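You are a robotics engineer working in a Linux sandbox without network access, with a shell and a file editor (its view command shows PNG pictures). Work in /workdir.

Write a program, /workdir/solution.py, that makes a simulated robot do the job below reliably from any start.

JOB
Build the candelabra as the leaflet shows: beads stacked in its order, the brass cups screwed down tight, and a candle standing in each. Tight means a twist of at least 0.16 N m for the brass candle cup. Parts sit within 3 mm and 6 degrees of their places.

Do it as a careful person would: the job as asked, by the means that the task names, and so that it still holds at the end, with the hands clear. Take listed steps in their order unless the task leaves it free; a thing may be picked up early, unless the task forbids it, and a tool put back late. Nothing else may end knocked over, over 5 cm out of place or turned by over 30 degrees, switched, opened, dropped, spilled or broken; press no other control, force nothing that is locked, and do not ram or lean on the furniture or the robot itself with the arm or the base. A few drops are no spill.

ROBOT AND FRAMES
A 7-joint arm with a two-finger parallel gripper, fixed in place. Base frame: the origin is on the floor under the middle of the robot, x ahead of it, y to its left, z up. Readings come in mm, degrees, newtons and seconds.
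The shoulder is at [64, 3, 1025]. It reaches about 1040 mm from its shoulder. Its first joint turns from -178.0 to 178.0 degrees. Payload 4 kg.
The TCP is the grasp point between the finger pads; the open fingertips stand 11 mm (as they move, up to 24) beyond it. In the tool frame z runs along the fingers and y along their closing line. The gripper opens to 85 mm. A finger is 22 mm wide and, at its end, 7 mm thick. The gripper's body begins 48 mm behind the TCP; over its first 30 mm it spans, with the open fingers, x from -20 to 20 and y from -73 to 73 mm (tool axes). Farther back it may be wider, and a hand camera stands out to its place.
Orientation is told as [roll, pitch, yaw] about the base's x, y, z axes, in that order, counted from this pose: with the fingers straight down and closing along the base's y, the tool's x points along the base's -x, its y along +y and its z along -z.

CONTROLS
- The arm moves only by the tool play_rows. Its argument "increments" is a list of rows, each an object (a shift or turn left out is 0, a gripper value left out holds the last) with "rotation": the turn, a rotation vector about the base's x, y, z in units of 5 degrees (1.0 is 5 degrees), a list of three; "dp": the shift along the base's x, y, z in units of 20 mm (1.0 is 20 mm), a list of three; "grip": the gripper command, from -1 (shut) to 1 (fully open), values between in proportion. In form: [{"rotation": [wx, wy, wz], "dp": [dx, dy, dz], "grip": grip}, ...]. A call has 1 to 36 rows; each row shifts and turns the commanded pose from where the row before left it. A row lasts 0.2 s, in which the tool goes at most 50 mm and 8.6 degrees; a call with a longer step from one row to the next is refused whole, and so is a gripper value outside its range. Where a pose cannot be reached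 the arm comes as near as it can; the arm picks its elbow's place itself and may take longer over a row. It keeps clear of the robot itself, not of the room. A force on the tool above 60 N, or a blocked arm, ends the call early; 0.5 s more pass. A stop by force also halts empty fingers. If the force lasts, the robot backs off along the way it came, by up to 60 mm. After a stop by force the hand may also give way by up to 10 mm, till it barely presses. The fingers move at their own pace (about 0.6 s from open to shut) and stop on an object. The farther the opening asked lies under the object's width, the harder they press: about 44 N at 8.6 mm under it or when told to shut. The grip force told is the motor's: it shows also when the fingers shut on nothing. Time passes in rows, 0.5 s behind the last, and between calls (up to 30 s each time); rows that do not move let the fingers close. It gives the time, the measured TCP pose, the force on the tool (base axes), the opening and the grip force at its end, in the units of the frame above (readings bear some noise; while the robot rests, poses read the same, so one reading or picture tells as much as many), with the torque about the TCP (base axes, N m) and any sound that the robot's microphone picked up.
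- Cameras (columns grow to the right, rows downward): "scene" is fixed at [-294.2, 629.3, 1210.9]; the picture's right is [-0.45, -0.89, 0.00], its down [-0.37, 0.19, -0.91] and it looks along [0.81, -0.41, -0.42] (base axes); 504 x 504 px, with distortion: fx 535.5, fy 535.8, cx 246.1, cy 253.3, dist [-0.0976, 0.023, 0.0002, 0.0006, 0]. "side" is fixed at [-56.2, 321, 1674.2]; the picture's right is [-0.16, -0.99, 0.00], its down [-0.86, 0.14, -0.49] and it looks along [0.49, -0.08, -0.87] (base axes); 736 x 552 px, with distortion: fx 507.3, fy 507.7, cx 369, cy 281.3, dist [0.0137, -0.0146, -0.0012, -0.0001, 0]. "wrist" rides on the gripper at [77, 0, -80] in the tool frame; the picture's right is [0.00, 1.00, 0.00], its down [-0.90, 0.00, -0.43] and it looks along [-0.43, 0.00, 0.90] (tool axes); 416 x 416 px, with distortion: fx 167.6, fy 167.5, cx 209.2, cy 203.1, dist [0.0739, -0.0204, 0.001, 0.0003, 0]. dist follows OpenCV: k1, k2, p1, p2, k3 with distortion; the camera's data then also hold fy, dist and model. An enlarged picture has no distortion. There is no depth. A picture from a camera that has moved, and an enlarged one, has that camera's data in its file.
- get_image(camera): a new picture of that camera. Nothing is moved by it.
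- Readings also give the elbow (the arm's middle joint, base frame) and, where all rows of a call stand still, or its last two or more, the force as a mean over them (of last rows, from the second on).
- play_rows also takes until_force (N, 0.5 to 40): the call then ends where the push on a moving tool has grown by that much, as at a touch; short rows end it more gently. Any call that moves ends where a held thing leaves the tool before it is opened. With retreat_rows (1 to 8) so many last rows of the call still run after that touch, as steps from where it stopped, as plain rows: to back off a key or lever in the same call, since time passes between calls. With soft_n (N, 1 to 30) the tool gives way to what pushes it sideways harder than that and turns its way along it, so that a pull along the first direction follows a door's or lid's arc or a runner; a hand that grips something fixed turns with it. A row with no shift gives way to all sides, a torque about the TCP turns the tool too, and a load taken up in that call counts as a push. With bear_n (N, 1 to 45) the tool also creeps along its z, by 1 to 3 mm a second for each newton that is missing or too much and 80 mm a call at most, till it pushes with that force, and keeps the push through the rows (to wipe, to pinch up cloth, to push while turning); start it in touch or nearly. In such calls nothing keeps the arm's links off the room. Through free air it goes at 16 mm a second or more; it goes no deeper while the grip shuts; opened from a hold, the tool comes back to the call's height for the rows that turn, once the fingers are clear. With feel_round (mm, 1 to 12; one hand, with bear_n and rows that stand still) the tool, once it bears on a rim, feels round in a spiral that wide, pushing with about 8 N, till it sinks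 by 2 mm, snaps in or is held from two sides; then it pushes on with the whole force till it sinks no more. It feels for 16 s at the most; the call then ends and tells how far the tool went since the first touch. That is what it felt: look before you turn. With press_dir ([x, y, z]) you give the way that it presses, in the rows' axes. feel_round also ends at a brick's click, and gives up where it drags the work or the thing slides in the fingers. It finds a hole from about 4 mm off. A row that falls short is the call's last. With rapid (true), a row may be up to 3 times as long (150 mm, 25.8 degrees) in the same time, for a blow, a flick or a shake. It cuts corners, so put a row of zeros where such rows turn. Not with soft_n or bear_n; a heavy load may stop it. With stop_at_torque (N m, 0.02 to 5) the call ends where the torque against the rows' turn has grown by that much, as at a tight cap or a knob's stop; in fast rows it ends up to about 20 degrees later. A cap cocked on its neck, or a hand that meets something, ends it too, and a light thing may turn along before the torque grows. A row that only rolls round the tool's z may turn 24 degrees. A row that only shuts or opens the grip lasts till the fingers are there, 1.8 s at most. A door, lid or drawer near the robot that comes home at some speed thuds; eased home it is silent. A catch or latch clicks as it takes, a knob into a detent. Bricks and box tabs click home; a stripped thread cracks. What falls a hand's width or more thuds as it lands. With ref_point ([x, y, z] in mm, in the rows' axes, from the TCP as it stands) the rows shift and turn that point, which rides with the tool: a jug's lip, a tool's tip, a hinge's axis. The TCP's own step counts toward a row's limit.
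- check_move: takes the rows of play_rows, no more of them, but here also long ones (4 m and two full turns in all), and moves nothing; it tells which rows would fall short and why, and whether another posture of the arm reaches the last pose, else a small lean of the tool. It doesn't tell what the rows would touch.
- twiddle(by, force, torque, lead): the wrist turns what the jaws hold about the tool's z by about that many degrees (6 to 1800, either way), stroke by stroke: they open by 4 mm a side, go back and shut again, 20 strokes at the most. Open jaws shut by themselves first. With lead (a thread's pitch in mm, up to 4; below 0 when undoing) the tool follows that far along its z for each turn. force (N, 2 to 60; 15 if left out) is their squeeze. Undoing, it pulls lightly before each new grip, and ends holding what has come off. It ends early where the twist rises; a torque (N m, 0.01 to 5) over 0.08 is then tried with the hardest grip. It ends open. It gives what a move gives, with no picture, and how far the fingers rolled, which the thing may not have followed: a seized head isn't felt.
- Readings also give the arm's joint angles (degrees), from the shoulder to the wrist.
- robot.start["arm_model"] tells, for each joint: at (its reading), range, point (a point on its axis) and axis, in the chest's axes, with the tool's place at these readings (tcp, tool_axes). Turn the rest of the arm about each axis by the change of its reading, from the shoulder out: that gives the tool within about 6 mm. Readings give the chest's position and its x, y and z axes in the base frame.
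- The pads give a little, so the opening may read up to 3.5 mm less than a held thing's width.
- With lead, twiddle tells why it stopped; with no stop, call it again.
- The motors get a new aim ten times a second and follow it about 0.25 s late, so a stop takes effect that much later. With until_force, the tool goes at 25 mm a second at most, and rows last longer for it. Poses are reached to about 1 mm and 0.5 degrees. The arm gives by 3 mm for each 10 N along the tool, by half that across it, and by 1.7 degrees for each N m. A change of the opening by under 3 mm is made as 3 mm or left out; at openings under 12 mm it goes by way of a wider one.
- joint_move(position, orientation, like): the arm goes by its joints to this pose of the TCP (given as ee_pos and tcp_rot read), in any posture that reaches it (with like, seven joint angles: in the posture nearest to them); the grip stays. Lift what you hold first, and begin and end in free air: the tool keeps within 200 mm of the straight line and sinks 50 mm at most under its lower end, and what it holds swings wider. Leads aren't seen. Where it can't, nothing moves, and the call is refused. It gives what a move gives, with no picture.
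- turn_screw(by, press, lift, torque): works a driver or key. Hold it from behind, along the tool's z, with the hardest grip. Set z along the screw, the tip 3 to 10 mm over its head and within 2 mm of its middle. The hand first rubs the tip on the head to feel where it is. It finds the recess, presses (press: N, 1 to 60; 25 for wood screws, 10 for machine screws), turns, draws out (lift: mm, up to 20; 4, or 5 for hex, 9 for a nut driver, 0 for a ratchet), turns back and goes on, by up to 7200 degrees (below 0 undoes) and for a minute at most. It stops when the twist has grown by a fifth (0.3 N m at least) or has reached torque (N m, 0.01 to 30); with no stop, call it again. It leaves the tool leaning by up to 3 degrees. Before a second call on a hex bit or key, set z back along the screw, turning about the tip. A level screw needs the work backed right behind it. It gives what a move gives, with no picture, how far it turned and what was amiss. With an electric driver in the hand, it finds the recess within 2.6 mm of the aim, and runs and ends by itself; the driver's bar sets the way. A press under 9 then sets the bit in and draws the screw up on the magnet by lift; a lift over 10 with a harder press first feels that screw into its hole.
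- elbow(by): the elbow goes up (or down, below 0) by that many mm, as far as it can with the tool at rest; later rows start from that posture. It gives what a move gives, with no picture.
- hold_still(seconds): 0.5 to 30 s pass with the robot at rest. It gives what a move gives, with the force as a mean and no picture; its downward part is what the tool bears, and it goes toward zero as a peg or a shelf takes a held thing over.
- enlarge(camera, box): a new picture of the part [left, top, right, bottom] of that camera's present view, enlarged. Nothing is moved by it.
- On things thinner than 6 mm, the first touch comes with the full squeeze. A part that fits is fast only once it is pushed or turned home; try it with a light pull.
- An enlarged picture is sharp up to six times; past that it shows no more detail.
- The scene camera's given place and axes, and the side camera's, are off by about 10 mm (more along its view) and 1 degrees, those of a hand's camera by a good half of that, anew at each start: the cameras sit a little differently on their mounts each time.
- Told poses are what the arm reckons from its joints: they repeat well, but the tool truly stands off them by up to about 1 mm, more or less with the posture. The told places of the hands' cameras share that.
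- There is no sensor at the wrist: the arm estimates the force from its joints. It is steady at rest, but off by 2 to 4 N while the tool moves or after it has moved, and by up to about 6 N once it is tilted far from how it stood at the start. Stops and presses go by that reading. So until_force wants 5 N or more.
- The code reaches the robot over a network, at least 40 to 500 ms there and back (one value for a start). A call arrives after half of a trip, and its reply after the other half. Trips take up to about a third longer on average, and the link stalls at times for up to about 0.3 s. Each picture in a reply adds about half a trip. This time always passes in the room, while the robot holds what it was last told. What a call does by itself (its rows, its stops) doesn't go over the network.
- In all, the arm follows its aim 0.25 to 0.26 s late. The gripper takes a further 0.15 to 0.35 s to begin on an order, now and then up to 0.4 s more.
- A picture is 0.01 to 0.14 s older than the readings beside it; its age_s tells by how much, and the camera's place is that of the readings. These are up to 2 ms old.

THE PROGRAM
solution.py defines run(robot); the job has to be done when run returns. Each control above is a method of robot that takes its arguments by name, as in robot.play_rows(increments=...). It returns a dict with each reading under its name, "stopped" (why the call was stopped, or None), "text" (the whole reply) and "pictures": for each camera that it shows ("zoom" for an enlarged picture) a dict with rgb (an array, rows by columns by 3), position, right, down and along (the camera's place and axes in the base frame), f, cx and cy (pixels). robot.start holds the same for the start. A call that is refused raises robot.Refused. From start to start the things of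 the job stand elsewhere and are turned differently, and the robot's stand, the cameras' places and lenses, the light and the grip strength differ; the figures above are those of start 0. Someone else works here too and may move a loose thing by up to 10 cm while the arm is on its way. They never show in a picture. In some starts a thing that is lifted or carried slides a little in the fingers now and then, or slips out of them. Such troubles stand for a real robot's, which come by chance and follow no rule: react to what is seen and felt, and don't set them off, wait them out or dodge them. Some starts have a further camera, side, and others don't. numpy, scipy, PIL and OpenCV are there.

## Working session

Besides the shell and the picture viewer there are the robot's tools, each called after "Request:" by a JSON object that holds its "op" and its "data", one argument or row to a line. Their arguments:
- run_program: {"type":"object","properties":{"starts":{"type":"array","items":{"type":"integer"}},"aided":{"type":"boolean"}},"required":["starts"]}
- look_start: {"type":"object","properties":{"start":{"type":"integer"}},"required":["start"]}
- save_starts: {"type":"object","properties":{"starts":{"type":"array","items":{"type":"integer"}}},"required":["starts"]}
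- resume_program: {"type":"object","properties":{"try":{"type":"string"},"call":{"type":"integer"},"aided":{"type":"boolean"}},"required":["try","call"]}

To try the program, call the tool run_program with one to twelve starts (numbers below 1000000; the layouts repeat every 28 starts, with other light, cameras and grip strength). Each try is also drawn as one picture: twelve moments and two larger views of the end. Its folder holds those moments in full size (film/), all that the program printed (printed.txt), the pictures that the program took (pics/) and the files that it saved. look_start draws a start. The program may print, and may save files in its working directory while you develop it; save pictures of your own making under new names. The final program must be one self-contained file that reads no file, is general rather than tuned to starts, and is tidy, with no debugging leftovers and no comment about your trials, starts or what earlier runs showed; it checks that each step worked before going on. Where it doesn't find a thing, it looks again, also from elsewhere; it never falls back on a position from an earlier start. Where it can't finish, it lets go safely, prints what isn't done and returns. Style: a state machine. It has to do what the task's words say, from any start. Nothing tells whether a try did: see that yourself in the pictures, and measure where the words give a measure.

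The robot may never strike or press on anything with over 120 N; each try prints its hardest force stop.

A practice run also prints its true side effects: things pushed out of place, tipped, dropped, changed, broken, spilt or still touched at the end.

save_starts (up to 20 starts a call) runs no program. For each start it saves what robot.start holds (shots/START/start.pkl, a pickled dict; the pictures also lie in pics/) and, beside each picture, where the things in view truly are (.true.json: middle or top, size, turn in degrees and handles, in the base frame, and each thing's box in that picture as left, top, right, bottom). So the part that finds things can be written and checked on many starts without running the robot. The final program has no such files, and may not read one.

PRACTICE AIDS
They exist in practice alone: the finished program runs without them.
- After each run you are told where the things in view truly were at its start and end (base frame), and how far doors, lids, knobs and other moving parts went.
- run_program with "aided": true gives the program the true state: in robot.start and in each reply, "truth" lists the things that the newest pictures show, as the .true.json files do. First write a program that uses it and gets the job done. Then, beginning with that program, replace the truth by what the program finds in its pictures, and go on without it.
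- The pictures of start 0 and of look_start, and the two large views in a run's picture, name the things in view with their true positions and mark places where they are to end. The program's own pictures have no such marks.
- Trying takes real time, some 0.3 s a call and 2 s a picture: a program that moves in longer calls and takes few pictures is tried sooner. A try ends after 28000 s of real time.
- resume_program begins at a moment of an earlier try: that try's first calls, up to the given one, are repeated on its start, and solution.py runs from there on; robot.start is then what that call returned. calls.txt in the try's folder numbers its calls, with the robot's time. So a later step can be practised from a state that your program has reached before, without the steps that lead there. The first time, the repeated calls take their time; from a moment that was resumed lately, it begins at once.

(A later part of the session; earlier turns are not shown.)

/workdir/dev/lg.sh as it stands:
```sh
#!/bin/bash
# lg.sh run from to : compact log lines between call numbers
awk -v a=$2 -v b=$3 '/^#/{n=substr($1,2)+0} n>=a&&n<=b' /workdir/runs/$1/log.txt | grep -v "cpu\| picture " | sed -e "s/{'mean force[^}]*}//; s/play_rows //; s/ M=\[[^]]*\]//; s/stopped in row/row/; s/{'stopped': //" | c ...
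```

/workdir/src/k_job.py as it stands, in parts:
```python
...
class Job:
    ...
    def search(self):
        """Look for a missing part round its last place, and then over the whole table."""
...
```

```bash
cd /workdir; grep -E "^(---|!!!|  \. )" runs/031_start45/log.txt | sed -n '/^--- look cup/,$p' | grep -v "^--- \(let_go\|recover\|look\|choose\|check\|thread\)" | cut -c1-150 | head -36; grep "stock cup" runs/031_start45/log.txt | head -3; echo; grep -E "^(---|!!!|  \. )" runs/031_start49/log.txt | sed -n '/^--- look red disc/,/^--- thread red/p;/^--- look candle on the short/,/^--- stand/p;/^--- look candle on the tall/,/^--- stand/p' | grep -v "^--- \(recover\)" | cut -c1-150
```

```text
  . stock cup 0.91 55.6 [327.26 506.62 765.74] [0.02 0.01 1.  ]
--- pick cup on the short rod (call 487, t 705.6)
  . grasp 0.0 0.0 [ 0.   0.  15.8] 7.0
  . confirm 0.93 [327.38 506.5  765.98] [ 0.12 -0.13  0.24 -0.46  0.05  0.  ]
--- carry cup on the short rod (call 494, t 720.1)
  . held 37 0.61 [0.4 0.1 0.3 0.5] 36 0.62 [0.1 0.1 0.6 0.6] 37 0.62 [0.5 0.1 0.3 0.5] 32 0.63 [ 2.   0.1 -1.2 -4.7]
  . base [-0.89 -0.04  0.01  0.   -0.01 -0.02]
--- set_aside cup on the short rod (call 497, t 724.2)
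--- carry cup on the short rod (call 497, t 724.2)
  . held 10 0.32 [ 0.6  0.1  0.7 -1.7] 15 0.38 [-0.  -0.1  3.3  0.6] 37 0.67 [-2.6  0.1  5.6  0.1] 37 0.66 [-2.5  0.1  5.5  0.2]
--- set_down cup on the short rod (call 499, t 728.5)
  . stock cup 0.91 40.52 [170.98 501.12 765.3 ] [0.   0.02 1.  ]
--- pick cup on the short rod (call 507, t 736.9)
  . grasp 0.0 0.0 [ 0.   0.  15.8] 7.0
  . confirm 0.97 [171.03 501.04 765.62] [ 0.05 -0.08  0.32 -0.01 -0.03 -0.  ]
--- carry cup on the short rod (call 513, t 748.3)
  . held 41 0.73 [0.  0.1 0.1 0.2] 40 0.72 [-0.   0.1  0.1  0.2] 40 0.73 [-0.1  0.1  0.2  0.1] 34 0.62 [ 0.6  0.1 -0.5 -2.7]
  . base [-0.57 -0.26 -0.17 -0.   -0.   -0.02]
--- set_aside cup on the short rod (call 516, t 752.6)
--- carry cup on the short rod (call 516, t 752.6)
  . held 7 0.35 [ 0.6 -0.1  0.8 -1.9] 7 0.37 [-0.   0.   3.6  0.8] 34 0.8 [-3.  -0.1  6.2  0.1] 34 0.81 [-3.1 -0.1  6.4  0.1]
--- set_down cup on the short rod (call 518, t 756.6)
  . stock cup 0.91 43.58 [170.14 500.94 765.58] [0.01 0.01 1.  ]
--- pick cup on the short rod (call 526, t 764.9)
  . grasp 0.0 0.0 [ 0.   0.  15.8] 7.0
  . confirm 0.95 [170.1  500.91 765.73] [-0.04 -0.03  0.15 -0.2  -0.22 -0.  ]
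--- carry cup on the short rod (call 532, t 776.4)
  . held 39 0.73 [-0.1  0.1 -0.2  0.4] 39 0.72 [ 0.   0.1 -0.4  0.3] 38 0.72 [ 0.1  0.1 -0.4  0.2] 33 0.64 [ 0.8  0.  -1.2 -2.5]
  . base [-0.95 -0.38  0.01 -0.   -0.02 -0.  ]
--- set_aside cup on the short rod (call 535, t 780.6)
--- carry cup on the short rod (call 535, t 780.6)
  . held 12 0.37 [ 0.4 -0.1  0.5 -1.7] 11 0.4 [ 0.  -0.1  2.9  0.8] 35 0.77 [-2.7 -0.1  5.3  0. ] 36 0.78 [-3.  -0.1  5.5  0.1]
--- set_down cup on the short rod (call 537, t 785.1)
  . stock cup 0.89 41.3 [170.95 500.62 765.42] [0.01 0.02 1.  ]
--- pick cup on the short rod (call 545, t 793.5)
  . grasp 0.0 0.0 [ 0.   0.  15.8] 7.0
  . stock cup 0.75 46.21 [351.42 698.75 765.96] [-0.01 -0.01  1.  ]
  . stock cup 0.75 43.02 [617.42 134.1  766.26] [0.01 0.   1.  ]
  . stock cup 0.78 38.72 [327.54 507.08 765.65] [-0.03 -0.    1.  ]

--- look red disc on the short rod (call 180, t 356.2)
  . stock red disc 0.74 64.42 [473.24 137.46 756.95] [-0.02  0.01  1.  ]
  . stock white hexagon 0.58 55.96 [437.61 210.93 758.59] [-0.02 -0.01  1.  ]
  . stock cup 0.75 39.72 [504.47  82.02 765.65] [-0.01  0.01  1.  ]
  . stock cup 0.81 35.77 [381.52 188.96 764.46] [-0.02 -0.01  1.  ]
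  . stock candle 0.87 27.71 [561.82 130.76 808.23] [-0.01 -0.01  1.  ]
--- pick red disc on the short rod (call 184, t 361.6)
  . grasp 0.85 0.0 [ 0.    0.   18.77] 23.0
  . confirm 0.26 [473.16 137.51 756.63] [-0.08  0.05 -0.32  0.2   0.06 -0.  ]
!!! it has been moved
--- look red disc on the short rod (call 187, t 372.4)
  . stock red disc 0.84 69.18 [471.72 139.61 757.11] [0.01 0.   1.  ]
  . stock white hexagon 0.72 68.18 [436.71 212.43 759.66] [-0.02 -0.05  1.  ]
  . stock cup 0.79 44.98 [502.97  83.95 765.18] [0.01 0.   1.  ]
  . stock candle 1.0 41.12 [560.27 132.82 807.89] [0.01 0.01 1.  ]
--- pick red disc on the short rod (call 191, t 377.4)
  . grasp 0.81 0.0 [ 0.    0.   18.77] 23.0
  . confirm 0.29 [471.72 139.5  756.76] [-0.01 -0.11 -0.34 -0.34  0.07 -0.  ]
!!! it has been moved
--- look red disc on the short rod (call 194, t 388.2)
  . stock red disc 0.77 65.92 [473.13 137.63 757.12] [-0.01  0.    1.  ]
  . stock white hexagon 0.58 52.79 [437.78 210.89 759.24] [-0.03  0.01  1.  ]
  . stock candle 0.97 46.77 [561.52 130.03 808.26] [0.   0.02 1.  ]
  . stock cup 0.77 43.81 [504.36  82.27 765.8 ] [-0.    0.01  1.  ]
  . stock cup 0.8 33.76 [381.38 189.28 764.4 ] [ 0.07 -0.03  1.  ]
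--- pick red disc on the short rod (call 198, t 393.4)
  . grasp 0.78 0.0 [ 0.    0.   18.77] 23.0
  . confirm 0.3 [473.04 137.66 756.85] [-0.09  0.02 -0.27  0.01 -0.02 -0.  ]
!!! it has been moved
--- look red disc on the short rod (call 201, t 404.7)
  . stock white hexagon 0.75 69.25 [436.42 212.39 759.3 ] [-0.02 -0.05  1.  ]
  . stock red disc 0.81 65.55 [471.49 139.59 756.74] [ 0.01 -0.    1.  ]
  . stock cup 0.73 41.18 [502.62  83.93 764.77] [0.02 0.   1.  ]
  . stock candle 1.0 39.31 [560.01 132.65 807.88] [0.01 0.01 1.  ]
--- pick red disc on the short rod (call 205, t 408.9)
  . grasp 0.89 0.0 [ 0.    0.   18.77] 23.0
  . confirm 0.7 [471.32 139.62 756.7 ] [-0.17  0.03 -0.03  0.5   0.05 -0.  ]
--- carry red disc on the short rod (call 212, t 423.7)
  . held 10 0.53 [-0.2 -0.1 -0.6 -1.3] 36 0.44 [ 0.1  0.1 -1.9  0.8] 63 0.79 [ 1.8  0.3 -3.7  1.7] 74 0.8 [ 2.2  0.3 -4.2  3.5]
  . base [ 0.14  0.13 -0.27  0.07  0.03  0.  ]
--- thread red disc on the short rod (call 215, t 427.9)
--- look candle on the short rod (call 531, t 1132.7)
  . stock candle 0.98 49.88 [640.63  54.69 806.11] [-0. -0.  1.]
  . stock candle 0.92 43.45 [600.94  93.4  806.27] [-0.    0.01  1.  ]
!!! it has been moved
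--- look candle on the short rod (call 535, t 1137.8)
  . stock candle 0.98 47.55 [639.92  54.65 806.07] [-0.    0.01  1.  ]
  . stock candle 0.97 43.99 [560.13 133.79 805.87] [-0.   -0.01  1.  ]
!!! it has been moved
--- look candle on the short rod (call 539, t 1143.1)
  . stock candle 0.97 47.26 [640.39  54.62 805.92] [ 0. -0.  1.]
  . stock candle 0.94 41.24 [600.84  93.17 806.16] [-0.    0.01  1.  ]
!!! it has been moved
--- look candle on the short rod (call 543, t 1148.5)
  . stock candle 0.98 44.29 [640.02  54.61 806.24] [-0.    0.01  1.  ]
  . stock candle 0.89 40.02 [599.78  95.7  806.06] [ 0.01 -0.04  1.  ]
--- pick candle on the short rod (call 547, t 1153.5)
  . grasp 0.0 0.0 [ 0.    0.   38.24] 20.3
  . confirm 0.7 [600.01  94.85 806.07] [ 0.23 -0.85  0.01 -1.42 -0.36 -0.  ]
--- carry candle on the short rod (call 553, t 1168.4)
  . held 44 0.67 [-0.5 -0.1 -0.1 -1. ] 52 0.72 [-0.1 -0.1 -3.5 -0.2] 52 0.72 [-1.2 -0.1 -2.3  0.6] 51 0.78 [ 1.5 -0.2 -5.3 -1.3]
  . base [-0.21  1.3  -0.72  0.03  0.01 -0.13]
--- stand candle on the short rod (call 556, t 1172.4)
--- look candle on the tall rod (call 583, t 1218.5)
!!! it isn't where it was
--- look candle on the tall rod (call 587, t 1225.9)
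--- search candle on the tall rod (call 587, t 1225.9)
  . stock candle 0.96 45.67 [559.69 133.13 807.65] [-0.   -0.01  1.  ]
--- look candle on the tall rod (call 612, t 1250.5)
  . stock candle 0.8 29.92 [561.33 134.95 805.6 ] [-0.03 -0.06  1.  ]
--- pick candle on the tall rod (call 616, t 1258.5)
  . grasp 0.03 10.0 [ 0.   -2.3  38.04] 20.3
  . confirm 0.48 [561.01 134.35 805.64] [-0.33 -0.6   0.04 -1.06  0.25 -0.  ]
--- carry candle on the tall rod (call 622, t 1271.4)
  . held 29 0.68 [-1.3  0.6 -0.3 -2.3] 41 0.79 [-0.1  0.6 -4.  -1.7] 43 0.83 [-0.8  0.6 -3.3 -1.4] 43 0.82 [-0.2  0.6 -3.9 -1.8]
  . base [-0.27  1.08 -0.32  0.01 -0.   -0.13]
  . held 46 0.82 [ 0.1  0.   0.1 -0.1] 46 0.83 [-0.1  0.   0.4  0. ] 46 0.83 [ 0.1  0.   0.2 -0.1] 47 0.83 [ 0.2  0.   0.1 -0.1]
  . base [-0.46  1.1  -0.25 -0.   -0.01 -0.14]
--- stand candle on the tall rod (call 628, t 1277.1)
```

```bash
cd /workdir/dev; cat > t32.py <<'E'
"""per run: mean of 'shifted' account offsets, entered depths, base offsets"""
import re,sys,numpy as np
np.set_printoptions(precision=1,suppress=True,linewidth=200)
for run in sys.argv[1:]:
    H=[];B=[];S=[];E=[];first=False;name=''
    for l in open(f'/workdir/runs/{run}/log.txt'):
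        if l.startswith('--- pick'): first=True; name=l
        if l.startswith('  . held') and first and not re.search('cup|candle',name):
            a=re.findall(r'\[([^\]]+)\]',l); H.append(np.array(a[2].split(),float)); first=False
        if l.startswith('  . base [') and 'mount' not in l: B.append(np.array(re.findall(r'\[([^\]]+)\]',l)[0].split(),float))
        if l.startswith('  . seated'): S.append(np.array(re.findall(r'\[([^\]]+)\]',l)[0].split(),float))
        if 'mount [' in l: m=l.split('mount ')[1].strip()
    print(run,'held',np.median(H,0)[:3],'base',np.median(B,0)[:3],np.std(B,0)[:3],'seated',np.median(S,0)[:3],m)
E
python t32.py $(cd ../runs; ls -d 031_*); grep -n "calibrate\|mount \[" ../runs/031_start49/log.txt | head -12 | cut -c1-120;  ../dev/lg.sh 031_start49 28 40 150 | grep -v stock
```

```text
031_start30 held [-0.1  0.2 -0.2] base [0.3 0.2 0.2] [0.1 0.1 0.1] seated [0.1 0.  0.9] [-1.13  2.87  3.93 -0.14  0.26 -0.34]
031_start32 held [ 0.1  0.2 -1.1] base [-0.1  0.   0.4] [0.2 0.2 0.1] seated [ 0.1 -0.   1.7] [-0.47 -6.88 11.33 -0.09 -0.04  0.8 ]
031_start35 held [-0.2  0.1 -0.2] base [ 0.1 -0.1 -0.1] [0.1 0.1 0.1] seated [-0.  -0.   0.4] [ 3.56 -0.74 -8.59  0.71 -0.04 -0.42]
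031_start36 held [ 0.1  0.2 -0.3] base [ 0.1 -0.1  0.1] [0.1 0.2 0.1] seated [-0.   0.   0.3] [ -1.11  -1.69 -14.94  -0.42  -0.12   0.04]
031_start37 held [-0.2  0.1  0. ] base [-0.1 -0.   0. ] [0.2 0.2 0.2] seated [ 0.1 -0.   0.5] [-1.64 -1.79  6.9  -0.03 -0.44  0.01]
031_start39 held [-0.2  0.1  0.2] base [ 0.  -0.1  0.1] [0.2 0.1 0.1] seated [ 0.  -0.1  0.4] [ 3.42  1.51  0.97  0.13 -0.15 -0.14]
031_start40 held [-0.2  0.2  0.1] base [ 0.  -0.4  0.1] [0.2 0.1 0.1] seated [ 0.1 -0.   0.5] [-1.88 -8.91 -7.74  0.05  0.01  0.19]
031_start41 held [ 0.2  0.1 -0.5] base [ 0.1 -0.   0.2] [0.2 0.3 0.2] seated [ 0.1 -0.   0.4] [ 0.39  2.15  8.96 -0.68  0.17  0.62]
031_start44 held [ 0.2  0.2 -0.6] base [ 0.  -0.1 -0. ] [0.1 0.2 0.1] seated [ 0.1 -0.2  0.7] [ 4.97 -1.14  3.88  0.08 -0.24  0.07]
031_start45 held [0.  0.1 0.1] base [-0.7 -0.2  0.1] [0.3 0.2 0.2] seated [-0.  -0.1  1. ] [  1.67  -9.13 -20.42   0.03   0.25  -0.69]
031_start48 held [-0.4  0.1  0.3] base [ 0.  -0.3  0.1] [0.2 0.1 0.1] seated [ 0.  -0.   0.9] [ 0.21  4.96  0.97 -0.23  0.2  -0.12]
031_start49 held [ 1.   0.2 -3.2] base [ 0.1  0.1 -0.1] [0.3 0.6 0.2] seated [0.  0.  0.7] [ 3.87 -1.07  4.85 -0.38  0.31 -0.22]
31:--- calibrate None (call 28, t 35.7)
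33:#30 picture calibrate 
35:#32 picture calibrate 
37:#34 picture calibrate 
39:#36 picture calibrate 
41:#38 picture calibrate 
43:#40 picture calibrate 
61:  . base [602.76 365.72 784.24] [-0. -0.  1.] -42.58 mount [ 3.87 -1.07  4.85 -0.38  0.31 -0.22]
--- calibrate None (call 28, t 35.7)
#29 22 t=43.6 p=[609.8, 353.5, 943.4] r=[0.0, 0.1, 78.0] F=[-1.6, -0.8, 0.3] w=85.1 g=0.0 q=[33, 54, 2, 40, -2, 86, -134]  
#31 6 t=45.8 p=[612.0, 354.4, 943.9] r=[0.0, 0.2, 123.0] F=[-0.8, 0.7, 0.4] w=85.1 g=0.1 q=[31, 55, -7, 38, 6, 87, -92]  
#33 6 t=48.2 p=[612.5, 355.9, 943.2] r=[0.2, -0.2, 168.3] F=[-0.7, 1.0, 0.5] w=85.1 g=0.1 q=[29, 56, -14, 37, 12, 88, -49]  
#35 12 t=51.6 p=[610.2, 360.0, 942.9] r=[-0.2, 0.0, -102.0] F=[0.3, -0.3, 0.1] w=85.1 g=0.1 q=[25, 58, -30, 37, 25, 90, 36]  
#37 6 t=53.8 p=[608.6, 359.0, 943.3] r=[0.2, 0.0, -57.0] F=[-0.6, -0.5, 0.4] w=85.1 g=0.1 q=[23, 58, -36, 38, 30, 89, 78]  
#39 6 t=56.0 p=[606.7, 357.1, 943.4] r=[-0.1, 0.1, -11.9] F=[0.2, 0.8, 0.6] w=85.1 g=0.0 q=[22, 59, -42, 39, 35, 91, 122]  
  . base [602.76 365.72 784.24] [-0. -0.  1.] -42.58 mount [ 3.87 -1.07  4.85 -0.38  0.31 -0.22]
--- choose None (call 40, t 56.0)
--- look teal cone on the short rod (call 40, t 56.0)
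```

```bash
cd /workdir; ls; wc -l src/*; cat mk.sh; ls dev; cat dev/resume.txt
```

```text
__pycache__
dev
mk.sh
pics
runs
shots
solution.py
src
start0
tmp
   126 src/a_geometry.py
    90 src/b_kit.py
    83 src/c_camera.py
   151 src/d_fit.py
   237 src/e_arm.py
   124 src/f_charts.py
   110 src/g_world.py
   130 src/h_base.py
   214 src/i_find.py
   289 src/j_plan.py
   543 src/k_job.py
  2097 total
#!/bin/bash
# mk.sh dev|final
cd /workdir
if [ "$1" = final ]; then cat src/*.py | grep -v '^ *note(' > solution.py; else cat src/*.py dev/hook.py > solution.py; fi
python -m py_compile solution.py && wc -l solution.py
__pycache__
cal0.py
cal1.py
ex.py
hook.py
lg.sh
resume.txt
rig.py
rl.py
sv.py
t1.py
t10.py
t11.py
t12.py
t13.py
t14.py
t2.py
t20.py
t21.py
t22.py
t23.py
t24.py
t25.py
t26.py
t27.py
t28.py
t29.py
t3.py
t30.py
t31.py
t32.py
t4.py
t5.py
t6.py
t7.py
t8.py
t9.py
tools.py
/workdir/runs/028_start15/s/0091_pick.pkl
```

```bash
cd /workdir; cat src/e_arm.py
```

```text
# ----------------------------------------------------------------------------- the arm and its hand

TOOL_DOWN = np.diag([-1.0, 1.0, -1.0])
CAMERA_LEAN = 25.48 * DEG
CAMERA = Pose([76.95, 0, -79.6], np.array([[0, 1, 0], [-np.cos(CAMERA_LEAN), 0, -np.sin(CAMERA_LEAN)],
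                                           [-np.sin(CAMERA_LEAN), 0, np.cos(CAMERA_LEAN)]]).T)
FULL_OPENING = 85.0
FELL_SHORT = "the move fell short"


def fingertip(opening):
    """How far the fingertips stand beyond the TCP."""
    return np.sqrt(57.5 ** 2 - (opening / 2 - 5.5) ** 2) - 33


@functools.lru_cache(256)
def hand_boxes(opening):
    """The low and the high corners of the hand's boxes in the tool frame.

    The first eight are the fingers, and the last three lie behind the camera.
    """
    inner, tip = opening / 2, fingertip(opening)
    finger = [((-11, inner, tip - 38), (11, inner + 7.5, tip)),
              ((-8, inner + 7, tip - 38), (8, inner + 14, tip - 6)),
              ((-14, inner - 1, tip - 55), (14, inner + 32, tip - 38)),
              ((-20, min(inner, 10), -102), (20, max(inner + 32, 56 + 0.2 * opening), tip - 55 - 0.12 * opening))]
    mirrored = [((a[0], -b[1], a[2]), (b[0], -a[1], b[2])) for a, b in finger]
    body = [((-20, -40, -102), (20, 40, -48)),
            ((-55, -19, -126), (-28, 19, -79)),
            ((-42, -42, -320), (42, 42, -100)),
            ((62, -15, -120), (100, 15, -78)),
            ((30, -46, -170), (80, 46, -108))]
    return np.array(finger + mirrored + body, float).transpose(1, 0, 2)


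def box_corners(low, high):
    return np.where(BOX_CORNERS[:, None], high, low).reshape(-1, 3)


def box_distance(points, low, high):
    """How near the points come to the boxes."""
    return norm(np.maximum(np.maximum(low - points[:, None], points[:, None] - high), 0)).min(initial=np.inf)


def tool_rotation(camera_side, lean=0.0):
    """The tool pointing down with its camera toward camera_side, then leaned so that the camera rises."""
    return turn(UP * (camera_side - np.pi)) @ TOOL_DOWN @ turn(Y_AXIS * lean)


def aimed(R, point, distance):
    """The tool pose with this rotation from which the camera sees point at that distance, clear of the fingers."""
    camera = Pose(R=R) @ CAMERA
    return Pose(point - distance * camera.R @ unit([0, -0.12, 1]) - camera.p, R)


class Trouble(Exception):
    """A step did not go as planned."""


class Arm:
    """Moves and readings, and a model of what the arm can reach with its elbow up."""

    def __init__(self, robot):
        self.robot = robot
        start, model = robot.start, robot.start["arm_model"]
        points = np.array(model["point"])
        self.shoulder = np.array(start["chest position"]) + [points[0, 0], points[0, 1], points[1, 2]]
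        self.upper, self.lower = norm(points[3] - points[1]), norm(points[5] - points[3])
        self.hand = norm(model["tcp"] - points[5])
        self.lens = start["pictures"]["wrist"]
        self.mount, self.balance = Pose(), np.ones(3)
        self.read(start)

    def read(self, reply):
        """Take over a reply's readings; aim is the commanded pose, tool the measured one."""
        turned = Rotation.from_euler("xyz", reply["tcp_rot"], degrees=True).as_matrix()
        self.aim = self.tool = Pose(reply["ee_pos"], turned @ TOOL_DOWN)
        self.joints = np.array(reply["joint angles"]) * DEG
        self.opening, self.squeeze = reply["grip_width"], reply["gripper_force"]
        self.moment = np.array(reply["moment"])
        return reply

    def posture(self, tool):
        """The joint angles for this pose, or None where the wrist is out of reach."""
        wrist = tool.p - self.hand * tool.axis - self.shoulder
        span = norm(wrist)
        if not 270 < span < self.upper + self.lower - 8:
            return None
        elbow = np.arccos((span ** 2 - self.upper ** 2 - self.lower ** 2) / (2 * self.upper * self.lower))
        lift = np.arctan2(norm(wrist[:2]), wrist[2]) - np.arctan2(
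            self.lower * np.sin(elbow), self.upper + self.lower * np.cos(elbow))
        M = (turn(UP * azimuth(wrist)) @ turn(Y_AXIS * (lift + elbow))).T @ tool.R
        return np.array([azimuth(wrist), lift, 0, elbow, -np.arctan2(M[1, 2], M[0, 2]),
                         np.arccos(np.clip(M[2, 2], -1, 1)), -np.arctan2(-M[2, 1], M[2, 0])])

    def reaches(self, tool, roll=142 * DEG):
        q = self.posture(tool)
        return (q is not None and q[1] > -12 * DEG and abs(q[4]) < 90 * DEG
                and 15 * DEG < q[5] < 110 * DEG and abs(q[6]) < roll)

    def within_reach(self, tool):
        """This pose, leaned toward or away from the robot as little as it takes; None if that is no help."""
        hinge = np.cross(unit((tool.p - self.shoulder) * [1, 1, 0]), UP)
        for degrees in sorted(range(-40, 41), key=abs):
            leaned = Pose(tool.p, turn(hinge * degrees * DEG) @ tool.R)
            if self.reaches(leaned, np.pi):
                return leaned
        return None

    def coordinates(self, tool, roll=0.0):
        """Position, lean (two values) and a spin that doesn't wrap within the last joint's range."""
        lean = swing(-UP, tool.axis)
        facing = azimuth(tool.p - self.shoulder - self.hand * tool.axis) + roll
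        return np.r_[tool.p, turn_vector(lean)[:2], facing + wrap(azimuth(lean.T @ tool.R[:, 0]) - facing)]

    def leg(self, a, b):
        """The poses from coordinates a to b, or None where one is out of reach."""
        count = int(max(norm(b[:3] - a[:3]) / 42, (norm(b[3:5] - a[3:5]) + abs(b[5] - a[5])) / (8 * DEG))) + 1
        poses = [self.within_reach(Pose(c[:3], turn([c[3], c[4], 0]) @ tool_rotation(c[5])))
                 for c in np.linspace(a, b, count + 1)[1:]]
        return poses if all(poses) else None

    def route(self, goal, room):
        """The lowest way to goal (up, across, down) on which room(pose), the clearance, is enough."""
        a, b = self.coordinates(self.aim, self.joints[6]), self.coordinates(goal)
        tight = min(room(self.aim), room(goal), 4.0) - 1.5
        wanted = 22.0 if norm(b[:3] - a[:3]) > 40 or norm(b[3:] - a[3:]) > 20 * DEG else tight
        best, best_room = None, tight
        for height in min(a[2], b[2]) + np.arange(0, 400, 25):
            over_a, over_b = (np.r_[c[:2], max(c[2], height), c[3:]] for c in (a, b))
            rise = self.leg(a, over_a) if height > a[2] else []
            sink = self.leg(over_b, b) if height > b[2] else []
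            across = self.leg(over_a, over_b)
            if None in (rise, across, sink):
                continue
            least = min(map(room, (rise or [self.aim])[-1:] + across))
            if least > best_room and all(room(pose) > tight for pose in rise + sink):
                best, best_room = rise + rise[-1:] + across + across[-1:] * bool(sink) + sink, least
                if least >= wanted:
                    break
        if best is None:
            raise Trouble("no free way")
        return best

    def play(self, poses, opening=None, step=45.0, **options):
        """Go through these poses, and set the jaws half way; returns why a stop ended the move early, or None."""
        path = [self.aim]
        for pose in poses:
            offset, start = pose.offset_from(path[-1]), path[-1]
            count = int(max(norm(offset[:3]) / step, norm(offset[3:]) / (8.3 * DEG))) + 1
            path += [start.nudged(offset * (k + 1) / count) for k in range(count)]
        for first in range(1, len(path), 36):
            chunk = [self.aim] + path[first:first + 36]
            offsets = [b.offset_from(a) for a, b in zip(chunk, chunk[1:])]
            rows = [{"dp": (o[:3] / 20).tolist(), "rotation": (o[3:] / (5 * DEG)).tolist()} for o in offsets]
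            if opening is not None:
                rows[len(rows) // 2]["grip"] = float(np.clip(2 * opening / FULL_OPENING - 1, -1, 1))
            reply = self.read(self.robot.play_rows(increments=rows, **options))
            if reply["stopped"]:
                return reply["stopped"]
            if any(key.startswith("out of reach") for key in reply):
                return FELL_SHORT
            miss = self.tool.offset_from(chunk[-1])
            self.aim = chunk[-1].nudged(0.25 * miss) if norm(miss[:3]) < 2.5 else chunk[-1]
        return None

    def follow(self, poses, opening=None, step=25.0):
        """A move through these poses that has to run to its end."""
        stop = self.play(poses, opening, step)
        if stop:
            raise Trouble(stop)

    def move(self, pose, opening=None, step=25.0):
        self.follow([pose], opening, step)

    def settle(self, pose):
        """Move to pose, then make up for what the arm missed it by."""
        self.move(pose, step=12.0)
        miss = pose.offset_from(self.tool)
        if 0.3 < norm(miss[:3]) < 3:
            self.move(self.aim.nudged(miss))

    def touch(self, pose, force, step=4.0):
        """A straight move that ends at a touch; tells whether it did."""
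        stop = self.play([pose], step=step, until_force=force)
        if stop and "force" not in stop:
            raise Trouble(stop)
        return stop is not None

    def travel(self, goal, room, opening=None):
        for _ in range(3):
            self.raise_elbow(35 * DEG)
            stop = self.play(self.route(goal, room), opening)
            if stop is None:
                return
            if stop != FELL_SHORT:
                break
            self.raise_elbow(0.0)
        raise Trouble(stop)

    def raise_elbow(self, slack):
        """Bring the elbow back on top once it has drifted aside by more than slack."""
        if abs(self.joints[2] * np.sin(self.joints[3])) > slack:
            self.read(self.robot.elbow(by=250))

    def jump(self, goal):
        """Go to goal by the joints, in the usual posture; tells whether that was possible."""
        angles = Rotation.from_matrix(goal.R @ TOOL_DOWN).as_euler("xyz", degrees=True)
        try:
            self.read(self.robot.joint_move(position=goal.p.tolist(), orientation=angles.tolist(),
                                            like=(self.posture(goal) / DEG).tolist()))
        except self.robot.Refused:
            return False
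        return norm(self.tool.p - goal.p) < 10

    def jaws(self, opening):
        self.play([self.aim], opening)

    def picture(self, point, radius=None):
        """A wrist picture of what is at point, enlarged to the radius round it if one is given."""
        if radius is None:
            picture = self.robot.get_image(camera="wrist")["pictures"]["wrist"]
        else:
            lens, side = self.lens, self.lens["rgb"].shape[0]
            local = (self.tool @ CAMERA @ self.mount).local(point)
            flat = local[:2] / local[2]
            k1, k2 = lens["dist"][:2]
            middle = [lens["cx"], lens["cy"]] + lens["f"] * flat * (1 + k1 * flat @ flat + k2 * (flat @ flat) ** 2)
            half = np.clip(lens["f"] * radius / local[2] * (1 + 0.5 * flat @ flat), side / 12, side / 2)
            middle = np.clip(middle, half, side - half)
            box = np.round(np.r_[middle - half, middle + half]).astype(int).tolist()
            picture = self.robot.enlarge(camera="wrist", box=box)["pictures"]["zoom"]
        view = View(picture, self.mount, self.balance)
        view.tool, view.opening, view.subject = view.told @ CAMERA.inverse(), self.opening, point
        return view
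```

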